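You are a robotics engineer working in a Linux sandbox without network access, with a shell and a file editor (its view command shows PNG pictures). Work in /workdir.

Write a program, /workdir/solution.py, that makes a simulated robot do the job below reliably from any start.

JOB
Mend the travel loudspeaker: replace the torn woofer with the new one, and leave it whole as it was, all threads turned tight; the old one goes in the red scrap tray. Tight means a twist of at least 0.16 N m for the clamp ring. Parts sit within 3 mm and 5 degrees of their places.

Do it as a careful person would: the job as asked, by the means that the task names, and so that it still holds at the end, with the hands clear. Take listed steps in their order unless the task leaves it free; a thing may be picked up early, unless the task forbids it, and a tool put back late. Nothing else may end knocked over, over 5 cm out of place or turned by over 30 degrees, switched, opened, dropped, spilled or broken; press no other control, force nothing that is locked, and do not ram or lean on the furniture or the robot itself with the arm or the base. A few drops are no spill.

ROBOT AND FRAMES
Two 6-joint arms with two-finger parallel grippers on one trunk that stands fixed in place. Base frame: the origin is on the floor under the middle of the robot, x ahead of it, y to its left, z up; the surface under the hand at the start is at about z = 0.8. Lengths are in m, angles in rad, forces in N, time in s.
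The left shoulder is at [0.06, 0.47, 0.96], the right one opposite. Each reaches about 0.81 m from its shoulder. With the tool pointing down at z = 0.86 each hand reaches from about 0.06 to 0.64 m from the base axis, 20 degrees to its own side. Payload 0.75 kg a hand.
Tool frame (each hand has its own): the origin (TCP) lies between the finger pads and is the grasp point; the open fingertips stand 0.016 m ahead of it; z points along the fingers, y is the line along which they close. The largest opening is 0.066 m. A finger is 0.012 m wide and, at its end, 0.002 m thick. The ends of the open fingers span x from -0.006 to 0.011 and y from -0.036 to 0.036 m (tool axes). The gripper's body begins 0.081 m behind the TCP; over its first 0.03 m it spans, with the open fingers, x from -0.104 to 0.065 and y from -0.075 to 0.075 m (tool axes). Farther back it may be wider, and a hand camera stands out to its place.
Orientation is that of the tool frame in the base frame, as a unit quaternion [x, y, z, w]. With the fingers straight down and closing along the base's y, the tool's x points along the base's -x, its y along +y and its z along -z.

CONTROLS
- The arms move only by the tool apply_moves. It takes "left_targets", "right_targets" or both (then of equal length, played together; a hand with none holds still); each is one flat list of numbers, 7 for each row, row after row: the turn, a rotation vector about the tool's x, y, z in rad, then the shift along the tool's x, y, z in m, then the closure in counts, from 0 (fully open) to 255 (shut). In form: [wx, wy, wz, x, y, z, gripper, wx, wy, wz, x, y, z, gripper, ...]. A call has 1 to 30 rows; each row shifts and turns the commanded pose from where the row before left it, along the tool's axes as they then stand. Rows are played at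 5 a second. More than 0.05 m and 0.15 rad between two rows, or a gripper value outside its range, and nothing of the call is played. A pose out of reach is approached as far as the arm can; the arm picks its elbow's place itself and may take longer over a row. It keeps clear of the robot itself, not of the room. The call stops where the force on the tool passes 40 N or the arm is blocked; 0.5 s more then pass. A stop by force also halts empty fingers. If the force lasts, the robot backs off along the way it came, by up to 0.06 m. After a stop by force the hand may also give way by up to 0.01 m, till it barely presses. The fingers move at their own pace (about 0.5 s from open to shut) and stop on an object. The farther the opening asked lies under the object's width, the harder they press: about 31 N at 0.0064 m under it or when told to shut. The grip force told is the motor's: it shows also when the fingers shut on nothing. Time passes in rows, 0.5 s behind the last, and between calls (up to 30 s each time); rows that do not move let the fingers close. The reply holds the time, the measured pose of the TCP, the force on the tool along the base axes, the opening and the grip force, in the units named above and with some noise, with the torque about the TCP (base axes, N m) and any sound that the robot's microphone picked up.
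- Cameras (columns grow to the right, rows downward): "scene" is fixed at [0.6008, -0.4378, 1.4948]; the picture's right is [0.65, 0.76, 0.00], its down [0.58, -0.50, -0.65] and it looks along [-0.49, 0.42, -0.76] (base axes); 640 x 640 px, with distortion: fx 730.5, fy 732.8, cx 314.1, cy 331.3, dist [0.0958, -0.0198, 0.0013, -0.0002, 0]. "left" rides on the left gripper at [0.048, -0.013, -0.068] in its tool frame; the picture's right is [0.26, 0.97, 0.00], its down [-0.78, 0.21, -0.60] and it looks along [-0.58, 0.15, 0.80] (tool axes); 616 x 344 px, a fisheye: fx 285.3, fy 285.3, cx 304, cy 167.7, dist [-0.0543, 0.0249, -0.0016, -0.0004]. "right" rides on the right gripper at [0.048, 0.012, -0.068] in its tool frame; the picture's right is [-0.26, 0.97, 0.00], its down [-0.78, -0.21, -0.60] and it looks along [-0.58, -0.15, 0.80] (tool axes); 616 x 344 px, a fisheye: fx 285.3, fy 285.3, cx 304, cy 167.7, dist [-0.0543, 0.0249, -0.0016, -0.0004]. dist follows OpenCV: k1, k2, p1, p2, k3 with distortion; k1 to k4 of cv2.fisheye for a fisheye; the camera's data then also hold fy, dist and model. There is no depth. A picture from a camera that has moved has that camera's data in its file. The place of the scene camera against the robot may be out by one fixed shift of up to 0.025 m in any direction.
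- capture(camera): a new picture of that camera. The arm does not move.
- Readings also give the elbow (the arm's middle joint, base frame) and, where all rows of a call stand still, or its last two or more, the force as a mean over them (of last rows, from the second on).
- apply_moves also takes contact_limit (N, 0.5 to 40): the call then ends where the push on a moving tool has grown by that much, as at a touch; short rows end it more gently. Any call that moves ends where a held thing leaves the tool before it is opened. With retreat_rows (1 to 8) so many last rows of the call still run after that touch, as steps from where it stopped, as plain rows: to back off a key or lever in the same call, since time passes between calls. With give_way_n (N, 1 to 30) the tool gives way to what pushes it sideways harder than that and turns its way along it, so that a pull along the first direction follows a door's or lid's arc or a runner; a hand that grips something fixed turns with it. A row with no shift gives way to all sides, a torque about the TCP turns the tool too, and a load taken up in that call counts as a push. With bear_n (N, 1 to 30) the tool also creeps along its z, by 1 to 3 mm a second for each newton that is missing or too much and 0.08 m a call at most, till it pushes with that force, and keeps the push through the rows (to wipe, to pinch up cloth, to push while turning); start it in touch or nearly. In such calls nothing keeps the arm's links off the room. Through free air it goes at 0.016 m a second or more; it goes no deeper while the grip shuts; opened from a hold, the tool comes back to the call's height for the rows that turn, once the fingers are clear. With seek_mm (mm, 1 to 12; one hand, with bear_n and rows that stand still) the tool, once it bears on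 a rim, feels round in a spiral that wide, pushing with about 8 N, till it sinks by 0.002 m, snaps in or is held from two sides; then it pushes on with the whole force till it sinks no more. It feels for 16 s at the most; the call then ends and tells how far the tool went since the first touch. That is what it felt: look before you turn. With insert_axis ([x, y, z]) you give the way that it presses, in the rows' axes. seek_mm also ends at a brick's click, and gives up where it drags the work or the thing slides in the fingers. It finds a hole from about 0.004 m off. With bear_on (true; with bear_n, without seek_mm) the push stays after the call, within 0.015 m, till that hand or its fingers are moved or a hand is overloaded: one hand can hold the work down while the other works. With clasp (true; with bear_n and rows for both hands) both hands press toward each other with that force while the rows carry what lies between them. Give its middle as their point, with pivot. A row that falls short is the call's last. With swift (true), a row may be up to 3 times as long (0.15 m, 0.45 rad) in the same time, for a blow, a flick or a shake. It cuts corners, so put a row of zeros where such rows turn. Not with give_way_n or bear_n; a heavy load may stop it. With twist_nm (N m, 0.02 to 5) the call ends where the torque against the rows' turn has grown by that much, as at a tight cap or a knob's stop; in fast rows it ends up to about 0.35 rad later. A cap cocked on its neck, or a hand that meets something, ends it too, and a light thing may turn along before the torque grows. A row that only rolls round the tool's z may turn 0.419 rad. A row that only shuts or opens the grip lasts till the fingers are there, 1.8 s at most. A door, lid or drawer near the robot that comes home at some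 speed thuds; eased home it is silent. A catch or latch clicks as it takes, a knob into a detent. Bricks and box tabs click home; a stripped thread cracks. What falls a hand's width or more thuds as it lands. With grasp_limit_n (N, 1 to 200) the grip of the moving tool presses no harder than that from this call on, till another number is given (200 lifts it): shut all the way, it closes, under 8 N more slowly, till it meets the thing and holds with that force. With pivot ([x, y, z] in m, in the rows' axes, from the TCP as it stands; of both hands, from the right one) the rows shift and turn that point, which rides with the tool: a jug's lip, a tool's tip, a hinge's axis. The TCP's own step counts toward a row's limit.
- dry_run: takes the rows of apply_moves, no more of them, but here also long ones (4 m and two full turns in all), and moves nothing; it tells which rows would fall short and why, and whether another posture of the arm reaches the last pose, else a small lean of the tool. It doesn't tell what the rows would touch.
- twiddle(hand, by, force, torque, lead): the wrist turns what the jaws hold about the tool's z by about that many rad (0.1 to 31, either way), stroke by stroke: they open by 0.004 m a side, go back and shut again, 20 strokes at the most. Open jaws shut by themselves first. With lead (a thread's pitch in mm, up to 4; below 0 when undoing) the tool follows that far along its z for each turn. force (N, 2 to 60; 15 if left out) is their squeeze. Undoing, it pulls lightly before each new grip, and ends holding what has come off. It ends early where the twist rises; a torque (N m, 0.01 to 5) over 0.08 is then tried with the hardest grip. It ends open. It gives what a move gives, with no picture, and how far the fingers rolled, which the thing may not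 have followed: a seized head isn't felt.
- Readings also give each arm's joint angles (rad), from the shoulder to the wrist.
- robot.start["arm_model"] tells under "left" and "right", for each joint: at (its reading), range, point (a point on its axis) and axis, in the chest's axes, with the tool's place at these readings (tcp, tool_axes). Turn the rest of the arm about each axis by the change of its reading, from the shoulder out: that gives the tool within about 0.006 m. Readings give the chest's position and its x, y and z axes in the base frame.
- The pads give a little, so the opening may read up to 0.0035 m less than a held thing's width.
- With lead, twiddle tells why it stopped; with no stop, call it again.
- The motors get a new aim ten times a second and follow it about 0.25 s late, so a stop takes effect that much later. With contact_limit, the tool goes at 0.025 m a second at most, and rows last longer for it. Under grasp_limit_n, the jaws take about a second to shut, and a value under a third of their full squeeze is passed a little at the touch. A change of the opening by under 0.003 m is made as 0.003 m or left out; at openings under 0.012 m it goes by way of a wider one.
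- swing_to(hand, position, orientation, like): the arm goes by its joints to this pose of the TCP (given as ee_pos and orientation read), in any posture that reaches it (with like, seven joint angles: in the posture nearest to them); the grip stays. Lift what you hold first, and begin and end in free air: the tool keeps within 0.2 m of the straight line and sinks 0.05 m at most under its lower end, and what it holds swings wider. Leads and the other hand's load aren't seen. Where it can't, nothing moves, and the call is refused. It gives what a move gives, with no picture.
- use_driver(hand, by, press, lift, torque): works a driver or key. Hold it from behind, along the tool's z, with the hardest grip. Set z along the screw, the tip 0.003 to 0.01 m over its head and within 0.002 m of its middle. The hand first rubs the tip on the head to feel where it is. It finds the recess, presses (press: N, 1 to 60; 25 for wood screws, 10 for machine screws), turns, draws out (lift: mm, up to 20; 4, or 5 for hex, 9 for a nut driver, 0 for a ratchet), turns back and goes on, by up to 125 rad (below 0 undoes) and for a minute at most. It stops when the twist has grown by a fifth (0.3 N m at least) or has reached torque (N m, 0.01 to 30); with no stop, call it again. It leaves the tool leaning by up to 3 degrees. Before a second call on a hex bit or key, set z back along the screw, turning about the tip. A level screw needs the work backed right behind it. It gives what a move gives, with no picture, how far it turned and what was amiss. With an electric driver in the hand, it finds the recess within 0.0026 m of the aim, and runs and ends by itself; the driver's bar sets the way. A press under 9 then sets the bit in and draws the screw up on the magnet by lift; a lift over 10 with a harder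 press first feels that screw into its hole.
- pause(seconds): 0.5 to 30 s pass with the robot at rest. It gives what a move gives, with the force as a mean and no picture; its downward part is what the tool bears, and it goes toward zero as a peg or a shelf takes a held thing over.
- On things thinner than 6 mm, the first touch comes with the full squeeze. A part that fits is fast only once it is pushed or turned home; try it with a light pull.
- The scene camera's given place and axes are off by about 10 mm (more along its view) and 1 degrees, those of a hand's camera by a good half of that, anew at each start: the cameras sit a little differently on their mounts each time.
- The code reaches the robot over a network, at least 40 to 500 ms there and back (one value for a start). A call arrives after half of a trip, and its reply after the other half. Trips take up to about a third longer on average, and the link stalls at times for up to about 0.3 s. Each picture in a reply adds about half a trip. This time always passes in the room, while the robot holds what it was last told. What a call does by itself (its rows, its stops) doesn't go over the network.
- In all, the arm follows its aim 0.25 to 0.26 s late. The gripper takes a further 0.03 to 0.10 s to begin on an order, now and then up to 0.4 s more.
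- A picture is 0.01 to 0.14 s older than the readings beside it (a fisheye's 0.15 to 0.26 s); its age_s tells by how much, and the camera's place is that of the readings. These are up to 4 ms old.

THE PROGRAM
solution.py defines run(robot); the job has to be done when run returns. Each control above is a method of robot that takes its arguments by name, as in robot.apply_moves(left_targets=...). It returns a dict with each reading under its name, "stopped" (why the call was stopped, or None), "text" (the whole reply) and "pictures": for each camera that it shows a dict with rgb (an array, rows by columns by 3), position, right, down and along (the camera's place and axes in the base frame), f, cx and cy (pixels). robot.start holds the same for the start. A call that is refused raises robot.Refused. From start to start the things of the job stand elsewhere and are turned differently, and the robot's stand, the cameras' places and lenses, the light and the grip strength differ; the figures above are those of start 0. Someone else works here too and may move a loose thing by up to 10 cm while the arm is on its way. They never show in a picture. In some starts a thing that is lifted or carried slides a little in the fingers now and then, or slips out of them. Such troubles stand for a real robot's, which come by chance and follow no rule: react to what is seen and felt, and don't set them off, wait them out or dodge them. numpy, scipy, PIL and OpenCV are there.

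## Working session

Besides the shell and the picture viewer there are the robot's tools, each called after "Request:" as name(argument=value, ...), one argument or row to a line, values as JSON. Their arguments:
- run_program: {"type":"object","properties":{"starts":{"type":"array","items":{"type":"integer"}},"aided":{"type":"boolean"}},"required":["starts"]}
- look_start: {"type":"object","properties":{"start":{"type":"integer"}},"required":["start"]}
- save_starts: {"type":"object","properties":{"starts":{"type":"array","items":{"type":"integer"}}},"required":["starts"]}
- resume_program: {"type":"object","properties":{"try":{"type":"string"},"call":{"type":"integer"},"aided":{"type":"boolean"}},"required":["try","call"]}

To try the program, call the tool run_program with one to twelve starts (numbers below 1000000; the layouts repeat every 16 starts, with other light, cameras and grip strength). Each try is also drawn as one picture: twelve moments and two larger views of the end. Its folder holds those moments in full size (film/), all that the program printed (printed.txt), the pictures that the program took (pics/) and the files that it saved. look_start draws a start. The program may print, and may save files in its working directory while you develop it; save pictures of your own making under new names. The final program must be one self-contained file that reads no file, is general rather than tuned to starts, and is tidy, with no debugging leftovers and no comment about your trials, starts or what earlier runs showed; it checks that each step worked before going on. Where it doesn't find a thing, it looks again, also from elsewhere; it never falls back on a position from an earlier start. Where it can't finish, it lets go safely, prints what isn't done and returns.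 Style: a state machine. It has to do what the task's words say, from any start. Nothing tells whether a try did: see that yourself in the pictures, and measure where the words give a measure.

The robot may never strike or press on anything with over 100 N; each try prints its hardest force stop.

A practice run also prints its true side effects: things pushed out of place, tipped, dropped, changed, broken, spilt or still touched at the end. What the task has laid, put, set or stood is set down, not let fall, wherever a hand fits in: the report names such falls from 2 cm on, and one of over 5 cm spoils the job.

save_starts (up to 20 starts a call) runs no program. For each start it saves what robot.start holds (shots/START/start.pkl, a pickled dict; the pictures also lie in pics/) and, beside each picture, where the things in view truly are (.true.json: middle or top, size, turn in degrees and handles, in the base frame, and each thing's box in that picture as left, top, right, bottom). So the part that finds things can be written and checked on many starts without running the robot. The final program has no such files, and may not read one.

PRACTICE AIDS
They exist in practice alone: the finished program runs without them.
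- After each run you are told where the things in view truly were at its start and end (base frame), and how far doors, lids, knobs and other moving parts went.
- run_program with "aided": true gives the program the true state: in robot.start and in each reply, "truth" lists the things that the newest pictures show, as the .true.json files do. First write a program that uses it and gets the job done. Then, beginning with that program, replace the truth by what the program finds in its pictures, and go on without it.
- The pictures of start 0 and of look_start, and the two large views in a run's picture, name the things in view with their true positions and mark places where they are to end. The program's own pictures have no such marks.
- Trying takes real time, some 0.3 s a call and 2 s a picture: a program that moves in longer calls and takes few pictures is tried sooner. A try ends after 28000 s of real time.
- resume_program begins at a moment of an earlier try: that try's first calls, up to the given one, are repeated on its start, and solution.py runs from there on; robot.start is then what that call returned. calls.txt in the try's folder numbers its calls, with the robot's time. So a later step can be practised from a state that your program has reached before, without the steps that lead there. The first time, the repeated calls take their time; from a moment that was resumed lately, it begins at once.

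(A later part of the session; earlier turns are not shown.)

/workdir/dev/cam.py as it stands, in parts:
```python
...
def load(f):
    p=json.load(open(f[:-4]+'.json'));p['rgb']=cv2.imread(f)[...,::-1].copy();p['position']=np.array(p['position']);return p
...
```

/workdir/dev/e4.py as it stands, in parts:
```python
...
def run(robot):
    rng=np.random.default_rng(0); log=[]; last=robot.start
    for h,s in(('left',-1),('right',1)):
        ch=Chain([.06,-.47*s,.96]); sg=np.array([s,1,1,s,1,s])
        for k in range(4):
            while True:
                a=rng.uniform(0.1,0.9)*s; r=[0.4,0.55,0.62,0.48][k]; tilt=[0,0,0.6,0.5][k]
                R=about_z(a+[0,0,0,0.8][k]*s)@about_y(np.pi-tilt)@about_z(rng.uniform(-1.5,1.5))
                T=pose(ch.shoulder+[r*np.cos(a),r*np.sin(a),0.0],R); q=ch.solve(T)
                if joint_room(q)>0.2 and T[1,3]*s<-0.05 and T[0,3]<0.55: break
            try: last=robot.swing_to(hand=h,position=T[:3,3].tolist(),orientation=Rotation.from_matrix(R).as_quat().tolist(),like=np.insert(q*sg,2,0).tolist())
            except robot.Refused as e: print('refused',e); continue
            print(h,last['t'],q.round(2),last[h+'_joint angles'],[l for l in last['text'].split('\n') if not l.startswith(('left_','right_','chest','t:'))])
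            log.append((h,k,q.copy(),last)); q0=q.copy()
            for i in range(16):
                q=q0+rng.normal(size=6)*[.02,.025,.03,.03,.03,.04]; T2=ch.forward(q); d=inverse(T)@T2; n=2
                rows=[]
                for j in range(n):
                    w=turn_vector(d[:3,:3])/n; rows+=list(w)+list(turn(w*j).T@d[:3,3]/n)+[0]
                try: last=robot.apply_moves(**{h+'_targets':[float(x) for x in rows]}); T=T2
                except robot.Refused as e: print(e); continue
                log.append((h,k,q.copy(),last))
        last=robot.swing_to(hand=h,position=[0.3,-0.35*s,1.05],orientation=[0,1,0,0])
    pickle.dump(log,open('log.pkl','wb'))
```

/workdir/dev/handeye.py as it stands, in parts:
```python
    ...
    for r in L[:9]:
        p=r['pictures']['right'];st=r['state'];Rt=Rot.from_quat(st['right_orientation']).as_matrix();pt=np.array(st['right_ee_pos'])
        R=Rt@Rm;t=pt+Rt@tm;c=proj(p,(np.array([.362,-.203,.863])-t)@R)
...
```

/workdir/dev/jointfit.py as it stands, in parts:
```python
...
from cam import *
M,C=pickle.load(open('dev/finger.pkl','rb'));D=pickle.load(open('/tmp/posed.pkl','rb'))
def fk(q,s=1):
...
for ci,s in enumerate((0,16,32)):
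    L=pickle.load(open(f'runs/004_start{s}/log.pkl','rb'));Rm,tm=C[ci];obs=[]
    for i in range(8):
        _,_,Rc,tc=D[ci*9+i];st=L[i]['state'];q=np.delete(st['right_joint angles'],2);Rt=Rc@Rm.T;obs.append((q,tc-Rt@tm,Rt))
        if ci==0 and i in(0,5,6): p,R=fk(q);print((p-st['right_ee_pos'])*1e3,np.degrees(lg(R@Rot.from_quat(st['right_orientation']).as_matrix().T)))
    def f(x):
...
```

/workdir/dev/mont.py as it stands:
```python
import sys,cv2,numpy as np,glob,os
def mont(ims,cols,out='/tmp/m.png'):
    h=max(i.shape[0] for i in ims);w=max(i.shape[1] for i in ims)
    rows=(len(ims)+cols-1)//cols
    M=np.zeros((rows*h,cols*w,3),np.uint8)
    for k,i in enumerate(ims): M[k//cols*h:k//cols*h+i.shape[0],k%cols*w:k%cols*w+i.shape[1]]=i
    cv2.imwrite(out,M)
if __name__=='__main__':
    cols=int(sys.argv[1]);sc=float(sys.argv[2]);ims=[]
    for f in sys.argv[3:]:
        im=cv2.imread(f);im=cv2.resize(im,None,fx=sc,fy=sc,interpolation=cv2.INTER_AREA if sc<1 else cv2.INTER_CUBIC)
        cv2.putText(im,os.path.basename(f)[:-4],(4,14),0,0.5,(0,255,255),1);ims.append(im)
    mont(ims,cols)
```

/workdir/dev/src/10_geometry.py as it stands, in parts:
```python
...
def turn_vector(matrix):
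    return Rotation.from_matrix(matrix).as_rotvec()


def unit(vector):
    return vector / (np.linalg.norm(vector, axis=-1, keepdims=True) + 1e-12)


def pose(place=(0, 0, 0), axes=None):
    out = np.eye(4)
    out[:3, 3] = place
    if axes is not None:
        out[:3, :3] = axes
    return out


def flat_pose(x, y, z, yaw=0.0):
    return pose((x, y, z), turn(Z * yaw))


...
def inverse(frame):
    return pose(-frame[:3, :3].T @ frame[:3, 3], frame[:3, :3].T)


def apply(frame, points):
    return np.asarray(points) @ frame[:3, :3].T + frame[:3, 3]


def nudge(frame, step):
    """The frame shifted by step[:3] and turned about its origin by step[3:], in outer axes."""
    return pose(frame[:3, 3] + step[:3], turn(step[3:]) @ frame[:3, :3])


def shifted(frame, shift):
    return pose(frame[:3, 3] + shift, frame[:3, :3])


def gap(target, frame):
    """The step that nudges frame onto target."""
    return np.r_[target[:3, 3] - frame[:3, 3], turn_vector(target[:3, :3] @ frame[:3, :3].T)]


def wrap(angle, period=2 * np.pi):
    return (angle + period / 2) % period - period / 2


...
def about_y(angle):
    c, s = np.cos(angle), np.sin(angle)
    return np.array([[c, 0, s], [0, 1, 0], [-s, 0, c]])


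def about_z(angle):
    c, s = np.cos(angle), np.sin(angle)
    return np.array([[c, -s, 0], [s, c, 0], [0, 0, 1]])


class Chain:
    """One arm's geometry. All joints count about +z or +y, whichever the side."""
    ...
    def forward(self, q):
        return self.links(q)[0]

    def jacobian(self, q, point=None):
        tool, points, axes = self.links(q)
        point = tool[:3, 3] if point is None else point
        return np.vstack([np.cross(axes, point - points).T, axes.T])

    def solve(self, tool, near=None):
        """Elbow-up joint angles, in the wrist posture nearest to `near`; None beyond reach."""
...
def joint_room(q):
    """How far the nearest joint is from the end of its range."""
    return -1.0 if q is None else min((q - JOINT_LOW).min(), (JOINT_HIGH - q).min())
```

```bash
cd /workdir
cat > dev/src/20_vision.py <<'E'


# ---------------------------------------------------------------- pictures

class View:
    """One picture, with the pose of its camera."""

    def __init__(self, picture, frame=None):
        self.rgb = np.asarray(picture["rgb"], np.float32)
        self.focal = np.array([picture["f"], picture.get("fy", picture["f"])])
        self.centre = np.array([picture["cx"], picture["cy"]])
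        self.dist = np.array(picture.get("dist", np.zeros(5)), float)
        self.fisheye = picture.get("model") == "fisheye"
        if frame is None:
            u, _, v = np.linalg.svd(np.array([picture["right"], picture["down"], picture["along"]]).T)
            frame = pose(picture["position"], u @ v)
        self.frame = frame

    def pixels(self, points):
        local = (points - self.frame[:3, 3]) @ self.frame[:3, :3]
        k, flat = self.dist, local[..., :2]
        if self.fisheye:
            radius = np.hypot(flat[..., 0], flat[..., 1]) + 1e-12
            angle = np.minimum(np.arctan2(radius, local[..., 2]), 1.6)
            a2 = angle * angle
            plane = flat * (angle * (1 + a2 * (k[0] + a2 * (k[1] + a2 * (k[2] + a2 * k[3])))) / radius)[..., None]
        else:
            a, b = np.moveaxis(np.clip(flat / np.maximum(local[..., 2:], 1e-3), -1, 1), -1, 0)
            r2 = a * a + b * b
            scale = 1 + r2 * (k[0] + r2 * (k[1] + r2 * k[4]))
            plane = np.stack([a * scale + 2 * k[2] * a * b + k[3] * (r2 + 2 * a * a),
                              b * scale + k[2] * (r2 + 2 * b * b) + 2 * k[3] * a * b], -1)
        return plane * self.focal + self.centre

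    def rays(self, pixels):
        plane = (np.asarray(pixels, float) - self.centre) / self.focal
        bent = np.linalg.norm(plane, axis=-1, keepdims=True) + 1e-12
        true, k = bent, self.dist
        for _ in range(8):
            t2 = true * true
            tail = k[2] + t2 * k[3] if self.fisheye else k[4]
            true = bent / (1 + t2 * (k[0] + t2 * (k[1] + t2 * tail)))
        angle = true if self.fisheye else np.arctan(true)
        return np.concatenate([plane / bent * np.sin(angle), np.cos(angle)], -1) @ self.frame[:3, :3].T

    def on_level(self, pixels, height):
        """Where the pixels' rays meet the level plane at that height."""
        rays = self.rays(pixels)
        return self.frame[:3, 3] + rays * (height - self.frame[2, 3]) / np.minimum(rays[..., 2:], -1e-3)

    def shows(self, pixels, margin=3):
        rows, columns = self.rgb.shape[:2]
        u, v = pixels[..., 0], pixels[..., 1]
        inside = (u > margin) & (v > margin) & (u < columns - 1 - margin) & (v < rows - 1 - margin)
        return inside & (np.hypot(u - self.centre[0], v - self.centre[1]) < 295) if self.fisheye else inside

    @cached_property
    def colour(self):
        """The picture with its colour cast taken out, scaled so that the bench top is about 1."""
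        pixels = self.rgb[::3, ::3].reshape(-1, 3)
        pale = pixels[np.ptp(pixels, axis=1) < 0.25 * pixels.max(1)]
        level = np.percentile(pale.mean(1), 88)
        unclipped = pale[(pale.mean(1) > 0.7 * level) & (pale.max(1) < 250)]
        cast = np.median(unclipped / unclipped.mean(1, keepdims=True), axis=0) if len(unclipped) > 50 else 1.0
        return (self.rgb / (cast * max(level, 110.0))).astype(np.float32)

    @cached_property
    def grey(self):
        return self.colour.mean(2)

    @cached_property
    def smooth(self):
        return np.moveaxis(cv2.GaussianBlur(self.colour, (0, 0), 0.9), -1, 0)

    @cached_property
    def teal(self):
        r, g, b = self.smooth
        top = np.maximum(g, b) + 0.05
        return ramp((np.minimum(g, b) - r) / top, 0.12, 0.24) * ramp((b - g) / top, 0.3, 0.2)

    @cached_property
    def pale(self):
        return (1 - self.teal) * ramp(self.smooth[0], 0.2, 0.4)


def ramp(value, zero, one):
    return np.clip((value - zero) / (one - zero), 0, 1)


def sample(image, pixels, order=1):
    return ndimage.map_coordinates(image, [pixels[..., 1], pixels[..., 0]], order=order, cval=0.0)


def grid(*axes):
    return np.stack(np.meshgrid(*axes, indexing="ij"), -1).reshape(-1, len(axes))


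def span(half, step):
    count = int(np.ceil(half / step - 1e-9))
    return np.arange(-count, count + 1) * step


def spread(xy, z, tilt, yaw):
    """Standard deviations of a pose, from metres and degrees."""
    return np.r_[xy, xy, z, np.radians([tilt, tilt, yaw])]


# ---------------------------------------------------------------- fitting outlines to edges

@dataclass
class Contour:
    """Points on an edge of a thing. Along `outward` the image `rise` steps up;
    the images `inner` and `outer` tell where the two sides look right."""
    points: np.ndarray
    along: np.ndarray
    outward: np.ndarray
    rise: np.ndarray
    inner: np.ndarray = None
    outer: np.ndarray = None


@dataclass
class Sighting:
    frame: np.ndarray
    covariance: np.ndarray
    support: int
    share: float


def edge_matches(view, frame, contour, reach):
    """For each contour point that finds its edge: the point, the edge's normal and pixel."""
    points = apply(frame, contour.points)
    pixels = view.pixels(points)
    along = unit(view.pixels(points + contour.along @ frame[:3, :3].T * 1e-4) - pixels)
    normal = along[:, ::-1] * [1, -1]
    outward = view.pixels(points + contour.outward @ frame[:3, :3].T * 1e-4) - pixels
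    normal *= np.sign((normal * outward).sum(1, keepdims=True))
    offsets = span(reach + 1, 0.25)
    line = pixels[:, None] + normal[:, None] * offsets[:, None]
    profile = sum(sample(contour.rise, line + along[:, None] * side) for side in (-1, 0, 1)) / 3
    step, offsets, line = profile[:, 8:] - profile[:, :-8], offsets[4:-4], line[:, 4:-4]
    score = step * view.shows(line, 4) * (1 - 0.3 * (offsets / reach) ** 2)
    if contour.inner is not None:
        score = score * sample(contour.inner, line - normal[:, None] * 2.5)
    if contour.outer is not None:
        score = score * sample(contour.outer, line + normal[:, None] * 2.5)
    best, rows = score.argmax(1), np.arange(len(points))
    peak = np.clip(step - 0.6 * step[rows, best, None], 0, None) * (abs(offsets - offsets[best, None]) < 1.8)
    offset = (peak * offsets).sum(1) / (peak.sum(1) + 1e-9)
    found = (score[rows, best] > 0.05) & (abs(offset) < reach - 0.6)
    return points[found], normal[found], (pixels + normal * offset[:, None])[found], view.shows(pixels, 5).sum()


def adjust(view, frame, prior, deviation, points, normals, pixels, cutoff):
    """Robust Gauss-Newton steps that bring the points onto their pixels, along the normals."""
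    local = apply(inverse(frame), points)
    for _ in range(4):
        points = apply(frame, local)
        seen = view.pixels(points)
        miss = ((pixels - seen) * normals).sum(1)
        slope = np.stack([((view.pixels(points + axis * 1e-5) - seen) * normals).sum(1) / 1e-5
                          for axis in (X, Y, Z)], 1)
        rows = np.c_[slope, np.cross(points - frame[:3, 3], slope)]
        weight = np.clip(1 - (miss / cutoff) ** 2, 0, None) ** 2 / max(0.7, cutoff / 3) ** 2
        information = rows.T @ (rows * weight[:, None]) + np.diag(deviation ** -2.0)
        pull = rows.T @ (weight * miss) + gap(prior, frame) / deviation ** 2
        frame = nudge(frame, np.linalg.solve(information, pull))
    return frame, np.linalg.inv(information), miss


def fit_outline(view, start, outline, deviation, reaches=(7, 5, 3.5, 2.5, 2.5), prior=None):
    """Fit the pose of a thing whose visible contours are given by outline(view, frame)."""
    frame = start
    for reach in reaches:
        matches = [edge_matches(view, frame, contour, reach) for contour in outline(view, frame)]
        points, normals, pixels = (np.concatenate([match[i] for match in matches]) for i in range(3))
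        if len(points) < 12:
            return None
        frame, covariance, miss = adjust(view, frame, start if prior is None else prior, deviation,
                                         points, normals, pixels, max(1.4, 1.4 * (reach - 1.5)))
    support = int((abs(miss) < 0.8).sum())
    return Sighting(frame, covariance, support, support / max(1, sum(match[3] for match in matches)))


def search_outline(view, frames, outline, shifts, width):
    """The best of the frames, each tried at all shifts, by how right both sides of the contours look."""
    best = (-1.0, None)
    for frame in frames:
        score = 0.0
        for contour in outline(view, frame):
            points, outward = contour.points[::3], contour.outward[::3] * width
            inner, outer = (view.pixels(apply(frame, points + side * outward) + shifts[:, None]) for side in (-1, 1))
            score = score + (sample(contour.inner, inner, 0) * sample(contour.outer, outer, 0)).sum(1)
        if score.max() > best[0]:
            best = (score.max(), shifted(frame, shifts[score.argmax()]))
    return best[1]


def behind(eye, points, frame, radius, low, high):
    """Which points a cylinder on the frame's z axis hides from the eye."""
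    back = inverse(frame)
    points, eye = apply(back, points), apply(back, eye)
    ray = eye - points
    rise = np.where(abs(ray[:, 2]) < 1e-6, 1e-6, ray[:, 2])
    ends = np.sort(np.clip([(low - points[:, 2]) / rise, (high - points[:, 2]) / rise], 0, 1), axis=0)
    nearest = np.clip(-(points[:, :2] * ray[:, :2]).sum(1) / ((ray[:, :2] ** 2).sum(1) + 1e-12), *ends)
    return (ends[1] > ends[0]) & (np.linalg.norm(points[:, :2] + nearest[:, None] * ray[:, :2], axis=1) < radius)


# ---------------------------------------------------------------- the hand camera against its fingers

# Straight edges of a finger (x, distance outward from the pad's face, z): tip, inner edge, outer ridge.
FINGER_EDGES = np.array([[[8.43, 0.01, 16.04], [-1.17, -0.14, 15.74]],
                         [[-1.15, -0.13, 16.0], [-19.76, 5.13, -35.08]],
                         [[8.48, 1.83, 16.04], [16.75, 19.78, -24.93]]]) * 1e-3
FINGER_SAMPLES = (np.linspace(0.2, 0.8, 9), np.linspace(0.04, 0.85, 30), np.linspace(0.08, 0.8, 24))
FINGER_OUTWARD = (Z, -X - Y, X + Y)


def finger_outline(opening):
    points, along, outward = [], [], []
    for mirror in ([1, 1, 1], [1, -1, 1]):
        for edge, shares, normal in zip(FINGER_EDGES, FINGER_SAMPLES, FINGER_OUTWARD):
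            first, last = (edge + Y * opening / 2) * mirror
            points.append(first + shares[:, None] * (last - first))
            along.append(np.tile(unit(last - first), (len(shares), 1)))
            outward.append(np.tile(unit(normal * mirror), (len(shares), 1)))
    points, along, outward = map(np.concatenate, (points, along, outward))
    return lambda view, frame: [Contour(points, along, outward, view.grey,
                                        ramp(view.grey, 0.42, 0.25), ramp(view.grey, 0.25, 0.5))]


def find_mount(pictures, nominal, opening):
    """The camera's pose in the tool frame, from the black fingers against changing backgrounds."""
    view = View(pictures[0], nominal)
    view.grey = np.max([View(picture, nominal).grey for picture in pictures], axis=0)
    outline = finger_outline(opening)
    tool = search_outline(view, [pose()], outline, grid(*[span(0.022, 0.0015)] * 3), 0.0015)
    tool = search_outline(view, [tool], outline, grid(*[span(0.002, 0.0005)] * 3), 0.0008)
    seen = fit_outline(view, tool, outline, spread(0.01, 0.01, 0.6, 0.6))
    return inverse(seen.frame) @ nominal if seen and seen.share > 0.7 else None
E
cat > dev/src/30_things.py <<'E'


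# ---------------------------------------------------------------- the loudspeaker's case
# Its frame stands on the bench under the woofer's axis, with x toward the label.

CASE_ENDS = (-0.035, 0.097)
CASE_HALF_WIDTH = 0.031
CASE_CORNER = 0.009
CASE_TOP = 0.041
CASE_BEVEL = 0.002
CASE_FOOT = 0.0
LABEL = (0.036, 0.094, -0.008, 0.026)
CASE_MIDDLE = X * 0.031


def case_rim():
    """Points round the case's rounded outline, and their outward normals."""
    x0, x1, y = CASE_ENDS[0] + CASE_CORNER, CASE_ENDS[1] - CASE_CORNER, CASE_HALF_WIDTH - CASE_CORNER
    corners = np.array([[x1, y, 0], [x0, y, 0], [x0, -y, 0], [x1, -y, 0]])
    cores, normals = [], []
    for index, count in enumerate((45, 21, 45, 21)):
        first, last = corners[index], corners[(index + 1) % 4]
        for share in np.linspace(0, 1, 8)[1:-1]:
            cores.append(first)
            normals.append(about_z((index + share) * np.pi / 2)[:, 0])
        for share in np.linspace(0, 1, count):
            cores.append(first + share * (last - first))
            normals.append(about_z((index + 1) * np.pi / 2)[:, 0])
    return np.array(cores) + np.array(normals) * CASE_CORNER, np.array(normals)


def label_rim():
    x0, x1, y0, y1 = LABEL
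    corners = np.array([[x1, y1, CASE_TOP], [x0, y1, CASE_TOP], [x0, y0, CASE_TOP], [x1, y0, CASE_TOP]])
    points, normals = [], []
    for index, count in enumerate((30, 18, 30, 18)):
        first, last = corners[index], corners[(index + 1) % 4]
        points.append(first + np.linspace(0.06, 0.94, count)[:, None] * (last - first))
        normals.append(np.tile(np.cross(Z, unit(last - first)), (count, 1)))
    return np.concatenate(points), np.concatenate(normals)


def case_outline(screens=()):
    """The case's silhouette and its label's border, less what the cylinders in `screens` hide."""
    rim, rim_normals = case_rim()
    label, label_normals = label_rim()

    def outline(view, frame):
        eye = apply(inverse(frame), view.frame[:3, 3])
        aside = ((eye - rim) * rim_normals).sum(1)
        slope = np.arctan2(np.maximum(-aside, 0), eye[2] - CASE_TOP)[:, None]
        top = rim + Z * CASE_TOP + CASE_BEVEL * ((np.cos(slope) - 1) * rim_normals + (np.sin(slope) - 1) * Z)
        points = np.r_[np.where(aside[:, None] > 0, rim + Z * CASE_FOOT, top), label]
        normals = np.r_[rim_normals, label_normals]
        hidden = behind(eye, points, pose(), 0.031, CASE_TOP + 0.002, 0.065)
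        for screen, radius, low, high in screens:
            hidden |= behind(eye, points, inverse(frame) @ screen, radius, low, high)
        points, normals = points[~hidden], normals[~hidden]
        return [Contour(points, np.cross(Z, normals), normals, view.colour[..., 0], view.teal, view.pale)]
    return outline


def turned_about(frame, point, yaw):
    return frame @ pose(point) @ flat_pose(0, 0, 0, yaw) @ pose(-point)


def search_case(view, guess, reach, height, yaw, screens=()):
    """Find the case within about `reach`, `height` (m) and `yaw` (rad) of the guess."""
    outline = case_outline(screens)
    frames = [turned_about(guess, CASE_MIDDLE, angle) for angle in span(yaw, 0.09)]
    shifts = grid(span(reach, 0.005), span(reach, 0.005), span(height, 0.012))
    frame = search_outline(view, frames, outline, shifts, 0.004)
    frames = [turned_about(frame, CASE_MIDDLE, angle) for angle in span(0.06, 0.03)]
    shifts = grid(span(0.006, 0.0015), span(0.006, 0.0015), span(min(height, 0.008), 0.004))
    return search_outline(view, frames, outline, shifts, 0.0018)
E
cat > dev/src/00_head.py <<'E'
from dataclasses import dataclass
from functools import cached_property

import cv2
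import numpy as np
from scipy import ndimage
from scipy.spatial.transform import Rotation

TABLE = 0.8
E
cat > dev/casefit.py <<'E'
import pickle,glob,time,sys
from scipy.optimize import least_squares
for f in sorted(glob.glob('dev/src/[0-3]*.py')): exec(open(f).read())
np.set_printoptions(precision=2,suppress=True,linewidth=200)
def nominal(st,h):
    return inverse(pose(st[h+'_ee_pos'],Rotation.from_quat(st[h+'_orientation']).as_matrix()))@View(st['pictures'][h]).frame
M,C=pickle.load(open('dev/finger.pkl','rb'))
st=pickle.load(open('shots/0/start.pkl','rb'))
for ci,s in enumerate((0,16,32)):
    L=pickle.load(open(f'runs/004_start{s}/log.pkl','rb'));t=time.time()
    m=find_mount([r['pictures']['right'] for r in L[3:6]],nominal(st,'right'),0.0659);print(gap(m,pose(C[ci][1],C[ci][0]))*[1e3,1e3,1e3,57,57,57],time.time()-t)
D=pickle.load(open('/tmp/posed.pkl','rb'));V=[]
S=flat_pose(.362,-.203,.8,np.radians(-85))
for i,(s,p,R,t) in enumerate(D):
    if i%9!=8: V.append(View(p,pose(t,R)))
def setp(x):
    global CASE_ENDS,CASE_HALF_WIDTH,CASE_CORNER,CASE_TOP,CASE_BEVEL,LABEL,CASE_FOOT
    x=x*1e-3;CASE_ENDS=tuple(x[:2]);CASE_HALF_WIDTH,CASE_CORNER,CASE_TOP,CASE_BEVEL=x[2:6];LABEL=tuple(x[6:10]);CASE_FOOT=x[10]
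x=np.array([-35,97,31,9,41,2,36,94,-8,26,0.,0])
for it,reach in enumerate((6,4,3,2.5)):
    setp(x);obs=[]
    for v in V:
        c=case_outline()(v,S)[0];P,n,uv,_=edge_matches(v,S,c,reach);idx=np.linalg.norm(apply(S,c.points)[None]-P[:,None],axis=2).argmin(1)
        bh=behind;behind=lambda e,p,*a:np.zeros(len(p),bool);allp=case_outline()(v,S)[0].points;behind=bh
        obs.append((v,np.linalg.norm(apply(S,allp)[None]-P[:,None],axis=2).argmin(1),n,uv))
    def f(x):
        global behind
        setp(x);bh=behind;behind=lambda e,p,*a:np.zeros(len(p),bool);o=case_outline();r=[((v.pixels(apply(S,o(v,S)[0].points[i]))-uv)*n).sum(1)+x[11] for v,i,n,uv in obs];behind=bh
        return np.concatenate(r)
    r=least_squares(f,x,loss='cauchy',f_scale=0.4,diff_step=None);x=r.x;print(x,len(r.fun),np.median(abs(r.fun)))
setp(x)
for v in V:
    s=fit_outline(v,nudge(S,np.array([.002,-.002,.003,.01,.01,.02])),case_outline(),spread(.02,.02,5,5));print(gap(s.frame,S)*[1e3,1e3,1e3,57,57,57],s.support,round(s.share,2),np.sqrt(np.diag(s.covariance))*[1e3,1e3,1e3,57,57,57])
E
python3 dev/casefit.py
```

```text
[-0.23  0.04  0.18  0.02 -0.25  0.01] 0.35861873626708984
[-0.28  0.03  0.36  0.   -0.22  0.03] 0.23414301872253418
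[-0.28  0.05  0.33  0.02 -0.29  0.02] 0.25368428230285645
[-34.92  96.92  31.02   9.27  42.45   1.79  34.94  92.91  -8.02  26.     5.64  -0.19] 3807 0.1356777676319365
[-34.92  96.92  31.02   9.24  42.45   1.78  34.94  92.91  -8.02  26.     5.66  -0.19] 3827 0.13555259957932997
[-34.92  96.92  31.02   9.24  42.45   1.78  34.94  92.91  -8.02  26.     5.65  -0.19] 3820 0.13483073864899173
[-34.92  96.92  31.02   9.23  42.45   1.79  34.94  92.91  -8.01  26.     5.64  -0.19] 3810 0.13423813994511033
[-0.76 -0.3  -0.41 -0.48  1.1   0.13] 42 1.05 [1.41 1.24 0.32 1.7  2.09 0.26]
[-0.03  0.17 -0.13  0.11 -0.04  0.05] 150 1.02 [0.19 0.12 0.32 0.29 0.28 0.14]
[ 0.36 -0.18 -0.63 -0.17 -0.31 -0.04] 144 0.77 [0.43 0.11 0.43 0.34 0.59 0.1 ]
[ 0.39 -0.19 -0.4  -0.3  -0.5   0.01] 181 0.96 [0.24 0.12 0.3  0.26 0.39 0.07]
[-0.2  -0.41 -0.6  -0.46  0.18  0.14] 155 0.73 [0.1  0.16 0.33 0.24 0.23 0.11]
[ 0.46  0.06 -0.17 -0.06 -0.75  0.06] 201 1.0 [0.31 0.15 0.29 0.26 0.48 0.09]
[ 0.58 -0.01  0.05 -0.11 -0.85 -0.  ] 199 0.94 [0.34 0.19 0.35 0.27 0.52 0.09]
[ 0.26  0.   -0.15 -0.05 -0.44  0.02] 210 1.0 [0.31 0.14 0.31 0.28 0.48 0.08]
[-0.67 -0.34 -0.73 -0.74  1.01  0.12] 63 1.02 [0.91 0.74 0.34 0.99 1.39 0.23]
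[ 0.11  0.09 -0.34 -0.07 -0.35  0.08] 178 1.01 [0.13 0.14 0.29 0.26 0.26 0.14]
[ 0.31 -0.35 -0.75 -0.17 -0.31  0.  ] 145 0.73 [0.12 0.12 0.46 0.4  0.27 0.13]
[ 0.41 -0.35 -0.69 -0.48 -0.58  0.01] 159 0.8 [0.32 0.14 0.39 0.33 0.51 0.07]
[ 0.32 -0.6  -0.91 -0.59 -0.79  0.19] 107 0.5 [0.31 0.12 0.3  0.27 0.55 0.17]
[ 0.74  0.18 -0.47 -0.15 -1.22  0.08] 203 0.98 [0.35 0.15 0.28 0.27 0.55 0.09]
[ 1.23  0.13  0.09 -0.1  -1.76 -0.01] 184 0.86 [0.5  0.25 0.42 0.36 0.77 0.11]
[ 1.28 -0.93 -0.43 -1.   -1.6   0.  ] 214 0.99 [0.37 0.16 0.31 0.28 0.58 0.09]
[-1.22 -0.34 -0.59 -0.67  1.89  0.15] 45 1.1 [1.32 0.93 0.34 1.25 2.07 0.28]
[-0.01  0.2  -0.09  0.15 -0.05  0.08] 162 1.02 [0.15 0.12 0.24 0.22 0.25 0.12]
[ 0.16 -0.07 -0.2  -0.04 -0.28  0.01] 149 0.77 [0.13 0.18 0.38 0.29 0.21 0.13]
[ 0.27 -0.22 -0.45 -0.44 -0.41 -0.01] 178 0.9 [0.25 0.11 0.31 0.26 0.4  0.07]
[ 0.17 -0.4  -0.44 -0.45 -0.37  0.14] 144 0.7 [0.19 0.1  0.26 0.23 0.33 0.11]
[ 0.36  0.25 -0.28  0.12 -0.65  0.05] 203 1.0 [0.29 0.13 0.24 0.23 0.47 0.09]
[ 0.42 -0.08  0.02 -0.13 -0.67 -0.02] 189 0.91 [0.4  0.18 0.3  0.29 0.63 0.09]
[ 0.68 -0.27 -0.11 -0.3  -0.83  0.01] 210 1.0 [0.3  0.13 0.26 0.24 0.48 0.08]
```

```bash
cd /workdir
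python3 - <<'E'
import re
p='dev/src/30_things.py';s=open(p).read()
s=s.replace("CASE_CORNER = 0.009\nCASE_TOP = 0.041\nCASE_BEVEL = 0.002\nCASE_FOOT = 0.0\nLABEL = (0.036, 0.094, -0.008, 0.026)","CASE_CORNER = 0.0092\nCASE_TOP = 0.042\nCASE_BEVEL = 0.0018\nCASE_FOOT = 0.005\nLABEL = (0.035, 0.093, -0.008, 0.026)")
s+='''

def find_case(view):
    """The case anywhere in the picture, from its teal patches."""
    patches = cv2.morphologyEx((view.teal > 0.5).astype(np.uint8), cv2.MORPH_CLOSE, np.ones((7, 7)))
    _, _, stats, centres = cv2.connectedComponentsWithStats(patches)
    found = []
    for index in 1 + np.argsort(-stats[1:, cv2.CC_STAT_AREA])[:5]:
        place = view.on_level(centres[index], TABLE + 0.03)
        if stats[index, cv2.CC_STAT_AREA] < 150 or not in_work_area(place):
            continue
        guess = flat_pose(*place[:2], TABLE) @ pose(-CASE_MIDDLE)
        seen = fit_outline(view, search_case(view, guess, 0.04, 0.0, np.pi), case_outline(), spread(0.02, 0.02, 1.5, 8))
        if seen and seen.support >= 70:
            found.append(seen)
    return max(found, key=lambda seen: seen.support, default=None)


def in_work_area(place):
    return 0.12 < place[0] < 0.75 and abs(place[1]) < 0.55


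# ---------------------------------------------------------------- the grille
# The frames of round parts stand at the middle of their top face.

GRILLE_SEAT = 0.0625
HOLE_PITCH = 0.0042
HOLE_REACH = 5.8
SIXTH = np.exp(1j * np.pi / 3)
LATTICE = grid(np.arange(-14, 15), np.arange(-14, 15)) @ [1, SIXTH]


def dark_spots(view):
    blue = view.rgb[..., 2]
    around = cv2.morphologyEx(blue, cv2.MORPH_CLOSE, cv2.getStructuringElement(cv2.MORPH_ELLIPSE, (11, 11)))
    depth = ndimage.gaussian_filter((around - blue) / (around + 12), 0.5)
    peaks = np.argwhere((depth == ndimage.maximum_filter(ndimage.gaussian_filter(depth, 0.0), 5)) & (depth > 0.22))
    spots, window = peaks[:, ::-1].astype(float), grid(span(3, 0.5), span(3, 0.5))
    window = window[np.linalg.norm(window, axis=1) <= 3]
    for _ in range(4):
        values = sample(depth, spots[:, None] + window)
        weight = np.clip(values - 0.5 * values.max(1, keepdims=True), 1e-9, None)
        spots += weight @ window / weight.sum(1, keepdims=True)
    return spots[view.shows(spots, 4)]


def number_holes(places):
    """Lattice coordinates of spots given as complex places, and which spots lie on the lattice."""
    steps = places[:, None] - places
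    close = (abs(steps) > 0.55 * HOLE_PITCH) & (abs(steps) < 1.4 * HOLE_PITCH)
    order = (close * (steps / (abs(steps) + 1e-9)) ** 6).sum(1)
    order = (abs(steps) < 2.5 * HOLE_PITCH) @ order
    seed = abs(order).argmax()
    if abs(order[seed]) < 25:
        return None
    near = abs(steps[seed]) < 2.5 * HOLE_PITCH
    guess = (places - places[seed]) / (abs(steps)[near][close[near]].mean() * np.exp(1j * np.angle(order[seed]) / 6))
    x, y = guess.real, guess.imag
    for radius in (1.9, 3.2, 5, 8, 12):
        numbers = LATTICE[abs(guess[:, None] - LATTICE).argmin(1)]
        good = (abs(guess - numbers) < 0.28) & (abs(numbers) < radius)
        terms = np.stack([x * 0 + 1, x, y] + ([x * x, x * y, y * y] if radius > 4 else []), 1)
        guess = terms @ np.linalg.lstsq(terms[good], numbers[good], rcond=None)[0]
    good = (abs(guess - numbers) < 0.2) & ((close & good).sum(1) >= 2)
    counts = (abs(numbers[good, None] - LATTICE) < HOLE_REACH).sum(0)
    if np.sort(counts)[-2] > counts.max() - 2:
        return None
    numbers = numbers - LATTICE[counts.argmax()]
    return numbers, good & (abs(numbers) < HOLE_REACH)


def see_grille(view, guess, reach=0.025):
    """The grille's pose from its holes, at the one of its six equal turns nearest the guess."""
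    spots = dark_spots(view)
    back = inverse(guess)
    eye, rays = apply(back, view.frame[:3, 3]), view.rays(spots) @ back[:3, :3].T
    places = (eye + rays * eye[2] / np.maximum(-rays[:, 2:], 1e-3))[:, :2] @ [1, 1j]
    near = abs(places) < HOLE_REACH * HOLE_PITCH + reach
    numbered = number_holes(places[near]) if near.sum() >= 40 else None
    if numbered is None:
        return None
    numbers, good = numbered
    numbers, places, spots = numbers[good], places[near][good], spots[near][good]
    scale, middle = np.polyfit(numbers, places, 1)
    numbers = numbers * np.exp(1j * (np.angle(scale) - wrap(np.angle(scale), np.pi / 3))) * HOLE_PITCH
    holes = np.repeat(np.c_[numbers.real, numbers.imag, np.zeros(len(numbers))], 2, axis=0)
    frame = guess @ flat_pose(middle.real, middle.imag, 0, wrap(np.angle(scale), np.pi / 3))
    for cutoff in (40, 4, 1.2):
        frame, covariance, miss = adjust(view, frame, frame, spread(1, 1, 90, 90), apply(frame, holes),
                                         np.tile(np.eye(2), (len(spots), 1)), np.repeat(spots, 2, axis=0), cutoff, 0.0)
    support = int((np.linalg.norm(miss.reshape(-1, 2), axis=1) < 0.7).sum())
    return Sighting(frame, covariance / 4, support, support / 121) if support >= 50 else None
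'''
s=s.replace("ndimage.maximum_filter(ndimage.gaussian_filter(depth, 0.0), 5)","ndimage.maximum_filter(depth, 5)")
open(p,'w').write(s)
p='dev/src/20_vision.py';s=open(p).read()
a=s.index('def adjust');b=s.index('def fit_outline')
s=s[:a]+'''def adjust(view, frame, prior, deviation, points, normals, pixels, cutoff, bleed=0.19):
    """Robust Gauss-Newton steps that bring the points onto their pixels, along the normals.
    Bright bleeds into dark by about `bleed` pixels; how much exactly is fitted too."""
    local, extra = apply(inverse(frame), points), 0.0
    firmness = np.r_[deviation, bleed + 1e-6] ** -2.0
    for _ in range(4):
        points = apply(frame, local)
        seen = view.pixels(points)
        miss = ((pixels - seen) * normals).sum(1) + bleed - extra
        slope = np.stack([((view.pixels(points + axis * 1e-5) - seen) * normals).sum(1) / 1e-5
                          for axis in (X, Y, Z)], 1)
        rows = np.c_[slope, np.cross(points - frame[:3, 3], slope), np.ones(len(points))]
        weight = np.clip(1 - (miss / cutoff) ** 2, 0, None) ** 2 / max(0.7, cutoff / 3) ** 2
        covariance = np.linalg.inv(rows.T @ (rows * weight[:, None]) + np.diag(firmness))
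        step = covariance @ (rows.T @ (weight * miss) + np.r_[gap(prior, frame), -extra] * firmness)
        frame, extra = nudge(frame, step[:6]), extra + step[6]
    return frame, covariance[:6, :6], miss


'''+s[b:]
open(p,'w').write(s)
E
cat > dev/src/40_arm.py <<'E'


# ---------------------------------------------------------------- the arms

FRICTION_BAND = np.array([2.8, 19.0, 6.5, 3.0, 4.0, 3.5]) * 1e-3   # how far a joint trails its aim
FINE_ENOUGH = np.array([0.8, 1.2, 1.5, 2.5, 2.5, 6.0]) * 1e-3
STIFFNESS = np.array([130.0, 140.0, 300.0, 40.0, 60.0, 40.0])      # N m per rad
WIDEST = 0.066


class Trouble(Exception):
    """A step did not work; the job goes on from what is then seen."""


class Arm:
    """One arm: its readings, the error of those readings, and moves that allow for joint friction."""

    def __init__(self, robot, name, start):
        self.robot, self.name = robot, name
        self.side = 1 if name == "left" else -1
        self.signs = np.array([-self.side, 1, 1, -self.side, 1, -self.side])
        shoulder = np.array(start["arm_model"][name]["point"][1]) @ np.array(start["chest axes"])
        self.chain = Chain(shoulder + start["chest position"])
        self.error = np.zeros(9)        # joint offsets, then a shift of the whole arm
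        self.other = None
        self.closure = 0.0
        self.read(start)
        self.aim, self.slack = self.q.copy(), np.zeros(6)
        self.stated_mount = inverse(self.chain.forward(self.q)) @ View(start["pictures"][name]).frame
        self.mount = self.stated_mount

    def read(self, reply):
        self.q = np.delete(reply[self.name + "_joint angles"], 2) * self.signs
        self.refine(pose(reply[self.name + "_ee_pos"], Rotation.from_quat(reply[self.name + "_orientation"]).as_matrix()))
        self.opening = reply[self.name + "_grip_width"]
        self.force = np.array(reply[self.name + "_force"])
        self.torque = np.array(reply[self.name + "_ft_torque"])

    def refine(self, read_tool):
        """The stated tool pose is steadier than the stated joint angles."""
        weight = np.array([1, 1, 1, 0.2, 0.2, 0.2])
        rows = self.chain.jacobian(self.q) * weight[:, None]
        miss = gap(read_tool, self.chain.forward(self.q)) * weight
        self.q = self.q + np.linalg.solve(rows.T @ rows + 1e-4 * np.eye(6), rows.T @ miss)

    def tool(self, q=None):
        """Where the tool truly is at these joint readings."""
        return shifted(self.chain.forward((self.q if q is None else q) + self.error[:6]), self.error[6:])

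    def joints_for(self, tool, near=None):
        """The joint readings at which the tool truly has that pose, or None."""
        q = self.chain.solve(shifted(tool, -self.error[6:]), None if near is None else near + self.error[:6])
        return None if q is None else q - self.error[:6]

    def sag(self, q):
        lever = np.linalg.norm((self.chain.forward(q)[:3, 3] - self.chain.shoulder)[:2])
        return np.array([0, 0.047 * lever, 0.007, 0, 0, 0])

    def picture(self):
        picture = self.robot.capture(camera=self.name)["pictures"][self.name]
        self.refine(View(picture).frame @ inverse(self.stated_mount))
        return picture

    def look(self):
        picture = self.picture()
        return View(picture, self.tool() @ self.mount)

    def command(self, method, **arguments):
        reply = getattr(self.robot, method)(**arguments)
        self.read(reply)
        self.other.read(reply)
        return reply

    def lose_aim(self):
        self.aim, self.slack = self.q - self.sag(self.q), np.zeros(6)

    def play(self, aims, rest=0, **options):
        """Send the commanded pose through these joint aims; returns the last reply."""
        aims = list(aims) + [aims[-1]] * rest
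        rows, last, ends = [], self.aim, []
        for aim in aims:
            step = gap(self.chain.forward(aim), self.chain.forward(last))
            count = int(max(np.linalg.norm(step[:3]) / 0.045, np.linalg.norm(step[3:]) / 0.14)) + 1
            ends += list(np.linspace(last, aim, count + 1)[1:])
            last = aim
        for first, second in zip([self.aim] + ends, ends):
            step = inverse(self.chain.forward(first)) @ self.chain.forward(second)
            rows.append([*turn_vector(step[:3, :3]), *step[:3, 3], self.closure])
        for index in range(0, len(rows), 30):
            before, aim = self.q, ends[index:index + 30][-1]
            targets = {self.name + "_targets": np.ravel(rows[index:index + 30]).tolist()}
            reply = self.command("apply_moves", **targets, **options)
            if reply["stopped"] or "out of reach" in reply["text"]:
                self.lose_aim()
                break
            self.slack = np.clip(self.slack + aim - self.aim - (self.q - before) + self.sag(self.q) - self.sag(before),
                                 -FRICTION_BAND, FRICTION_BAND)
            self.aim = aim
        return reply

    def follow(self, path, rest=0, **options):
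        """Take the joints along the path, each aimed ahead by the band in which friction holds it."""
        lead = self.aim - self.q - self.slack + self.sag(self.q)
        slack, last, aims = self.slack, self.q, []
        for q in path:
            moves = abs(q - last) > FINE_ENOUGH
            slack, last = np.where(moves, np.sign(q - last) * FRICTION_BAND, slack), np.where(moves, q, last)
            if not aims and len(path) > 1:
                aims.append(self.q + lead + slack - self.sag(self.q))
            aims.append(last + lead + slack - self.sag(q))
        return self.play(aims, rest, **options)

    def line(self, tool, step=0.02, start=None):
        """Joint readings along a straight way to that pose, or None where the arm can't follow it."""
        q = self.q if start is None else start
        first = self.tool(q)
        way = gap(tool, first)
        count = int(max(np.linalg.norm(way[:3]) / step, np.linalg.norm(way[3:]) / 0.12)) + 1
        path = []
        for share in np.linspace(0, 1, count + 1)[1:]:
            q = self.joints_for(nudge(first, way * share), q)
            if joint_room(q) < 0.02:
                return None
            path.append(q)
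        return path

    def move(self, tool, step=0.02, rest=0, **options):
        path = self.line(tool, step)
        if path is None:
            raise Trouble(f"the {self.name} arm can't reach its next pose")
        return self.follow(path, rest, **options)

    def settle(self, tool, within=0.0008, step=0.02, tries=5):
        """Move to the pose and correct until the tool is there; returns whether it is."""
        for _ in range(tries):
            self.move(tool, step, rest=1)
            miss = gap(tool, self.tool())
            if np.linalg.norm(miss[:3]) < within and np.linalg.norm(miss[3:]) < within * 12:
                return True
        return False

    def set_opening(self, opening, **options):
        self.closure = float(np.clip(255 * (1 - opening / WIDEST), 0, 255))
        return self.play([self.aim], **options)

    def load_aim(self, force, point=None):
        """The change of the joint aims that makes the held tool push with that force."""
        return self.chain.jacobian(self.q + self.error[:6], point)[:3].T @ force / STIFFNESS
E
cat > dev/src/45_space.py <<'E'


# ---------------------------------------------------------------- room for the hands

def hand_balls(opening, camera):
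    """Balls (x, y, z, radius) that cover the hand, in the tool frame; the fingertips' come last."""
    half = opening / 2
    body = [(0, -0.05, -0.105, 0.032), (0, 0, -0.105, 0.036), (0, 0.05, -0.105, 0.032), (0, 0, -0.155, 0.04),
            (0, 0, -0.205, 0.042), (-0.075, 0, -0.12, 0.038), (camera[0] + 0.006, camera[1], camera[2] - 0.008, 0.018)]
    finger = [(0.002, 0.016, -0.058, 0.027), (0.002, 0.009, -0.027, 0.016), (0.003, 0.004, -0.006, 0.009),
              (0.0037, 0.001, 0.011, 0.005)]
    return np.array(body + [(x, side * (half + y), z, r) for x, y, z, r in finger for side in (-1, 1)])


def arm_balls(arm, q, opening):
    tool, points, _ = arm.chain.links(q + arm.error[:6])
    balls = hand_balls(opening, arm.mount[:3, 3])
    links = np.r_[np.linspace(points[1], points[2], 5), np.linspace(points[2], points[3], 6)[1:-1]]
    centres = np.r_[links, apply(tool, balls[:, :3])] + arm.error[6:]
    return np.c_[centres, np.r_[np.full(len(links), 0.045), balls[:, 3]]]


def ball_gap(first, second):
    """The least gap between two sets of balls; either may be a stack of sets."""
    offsets = first[..., :, None, :] - second[..., None, :, :]
    radii = first[..., :, None, 3] + second[..., None, :, 3]
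    return (np.linalg.norm(offsets[..., :3], axis=-1) - radii).min((-1, -2))


def block_gap(balls, frame, low, high):
    """The least gap between the balls and a box with the corners low and high in that frame."""
    local = apply(inverse(frame), balls[:, :3])
    return (np.linalg.norm(local - np.clip(local, low, high), axis=1) - balls[:, 3]).min()


def hand_axes(heading, lean):
    """Fingers down and closing level, their tips leaning toward the heading."""
    return about_z(heading) @ about_y(np.pi - lean)


def posture_ok(q, margin=0.1):
    return joint_room(q) > margin and q[2] > 0.196 + 0.3 and q[4] > 0.3 and abs(q[3]) < 1.5
E
cat > dev/lab.py <<'E'
# dev helpers for offline work: exec(open('dev/lab.py').read())
import pickle,glob,time,sys,json,os
for _f in sorted(glob.glob('/workdir/dev/src/*.py')): exec(compile(open(_f).read(),_f,'exec'))
sys.path.insert(0,'/workdir/dev')
from mont import mont
np.set_printoptions(precision=2,suppress=True,linewidth=200)
U=np.array([1e3,1e3,1e3,57.3,57.3,57.3])
def shot(s):
    st=pickle.load(open(f'/workdir/shots/{s}/start.pkl','rb'));d={}
    for c in ['scene','left','right']:
        for t in json.load(open(f'/workdir/shots/{s}/pics/000_{c}.true.json'))['things']: d.setdefault(t['name'],t)
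    return st,d
def true_case(d):
    t=d['travel loudspeaker'];return flat_pose(*t['centre'][:2],.8,np.radians(t['yaw']))@pose(-CASE_MIDDLE)
def bgr(v): return np.ascontiguousarray(v.rgb[...,::-1].astype(np.uint8))
E
cat > /tmp/a.py <<'E'
exec(open('dev/lab.py').read())
for s in range(16):
    st,d=shot(s);v=View(st['pictures']['scene']);t=time.time();c=find_case(v)
    print(s,(gap(c.frame,true_case(d))*U,c.support,round(c.share,2)) if c else None,round(time.time()-t,1))
D=pickle.load(open('/tmp/posed.pkl','rb'));G=flat_pose(.362,-.203,.863,np.radians(-85))
for i,(s,p,R,t) in enumerate(D[9:18]):
    v=View(p,pose(t,R));t=time.time();g=see_grille(v,nudge(G,np.array([.01,-.01,.008,.05,.05,.1])));print((gap(g.frame,G)*U,g.support,np.sqrt(np.diag(g.covariance))*U) if g else None,round(time.time()-t,2))
E
python3 /tmp/a.py
```

```text
0 (array([ 4.53,  2.36,  0.86, -0.66, -0.46,  0.8 ]), 170, np.float64(0.79)) 0.2
1 (array([-6.79,  9.53, 27.43,  0.53,  0.02,  0.5 ]), 167, np.float64(0.78)) 0.2
2 (array([-2.34, 10.1 , 10.53,  0.67, -0.89, -0.09]), 168, np.float64(0.79)) 0.2
3 (array([-3.21, -8.58, -7.8 ,  0.01, -0.65, -0.61]), 202, np.float64(0.97)) 0.2
4 (array([ 8.96, -1.46, 19.24, -0.16, -0.18, -0.59]), 199, np.float64(0.91)) 0.4
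5 (array([-13.12, -10.04,  11.21,  -0.8 ,   0.2 ,   0.12]), 148, np.float64(0.79)) 0.2
6 (array([  4.62, -15.94,  -8.51,   0.16,  -1.2 ,   0.65]), 189, np.float64(0.81)) 0.2
7 (array([  9.58, -20.42,  35.28,  -1.22,  -0.02,  -0.01]), 186, np.float64(0.82)) 0.2
8 (array([  6.58,  -8.95, -10.22,  -1.37,  -0.12,   0.43]), 200, np.float64(0.9)) 0.2
9 (array([-3.03,  7.56,  8.19, -0.38,  0.18, -1.09]), 161, np.float64(0.81)) 0.2
10 (array([-22.31,  -3.12,  29.11,  -0.83,   1.06,  -1.14]), 179, np.float64(0.8)) 0.2
11 (array([-0.68, -7.61,  5.12, -0.84, -0.42, -1.52]), 152, np.float64(0.7)) 0.4
12 (array([-21.61,   2.22,  -7.22,   2.66,   2.61,  -0.15]), 155, np.float64(0.72)) 0.2
13 (array([-16.6 ,  15.26,  22.37,   1.17,   0.71,  -1.97]), 166, np.float64(0.79)) 0.4
14 (array([-13.7 ,  15.44,  -7.93,  -0.36,   0.42,   0.34]), 190, np.float64(0.87)) 0.2
15 (array([ -9.09, -21.32,   8.55,  -2.01,  -0.01,   0.68]), 145, np.float64(0.73)) 0.4
(array([ 0.  ,  0.01, -0.01, -0.01,  0.  , -0.  ]), 121, array([0.02, 0.06, 0.17, 0.28, 0.28, 0.07])) 0.02
(array([-0.  , -0.  , -0.  , -0.01,  0.01,  0.01]), 121, array([0.07, 0.02, 0.16, 0.24, 0.24, 0.07])) 0.02
(array([-0.  ,  0.  ,  0.01,  0.01,  0.01,  0.01]), 121, array([0.06, 0.05, 0.17, 0.23, 0.23, 0.07])) 0.02
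(array([-0.  ,  0.  , -0.  ,  0.01, -0.01, -0.  ]), 121, array([0.02, 0.08, 0.17, 0.24, 0.24, 0.08])) 0.02
(array([ 0.  ,  0.01,  0.02, -0.01, -0.02,  0.  ]), 121, array([0.05, 0.06, 0.18, 0.26, 0.26, 0.08])) 0.02
(array([-0.  , -0.  ,  0.  , -0.01,  0.03,  0.  ]), 121, array([0.02, 0.04, 0.22, 0.51, 0.51, 0.08])) 0.02
(array([-0.  ,  0.  , -0.01, -0.06, -0.05, -0.01]), 121, array([0.02, 0.03, 0.22, 0.8 , 0.8 , 0.07])) 0.02
(array([-0.  , -0.  , -0.01, -0.05,  0.03, -0.01]), 121, array([0.02, 0.02, 0.21, 0.87, 0.87, 0.07])) 0.02
(array([-0.73,  8.32,  0.06, -0.13, -0.03, -0.02]), 121, array([0.03, 0.16, 0.23, 0.21, 0.21, 0.09])) 0.02
```

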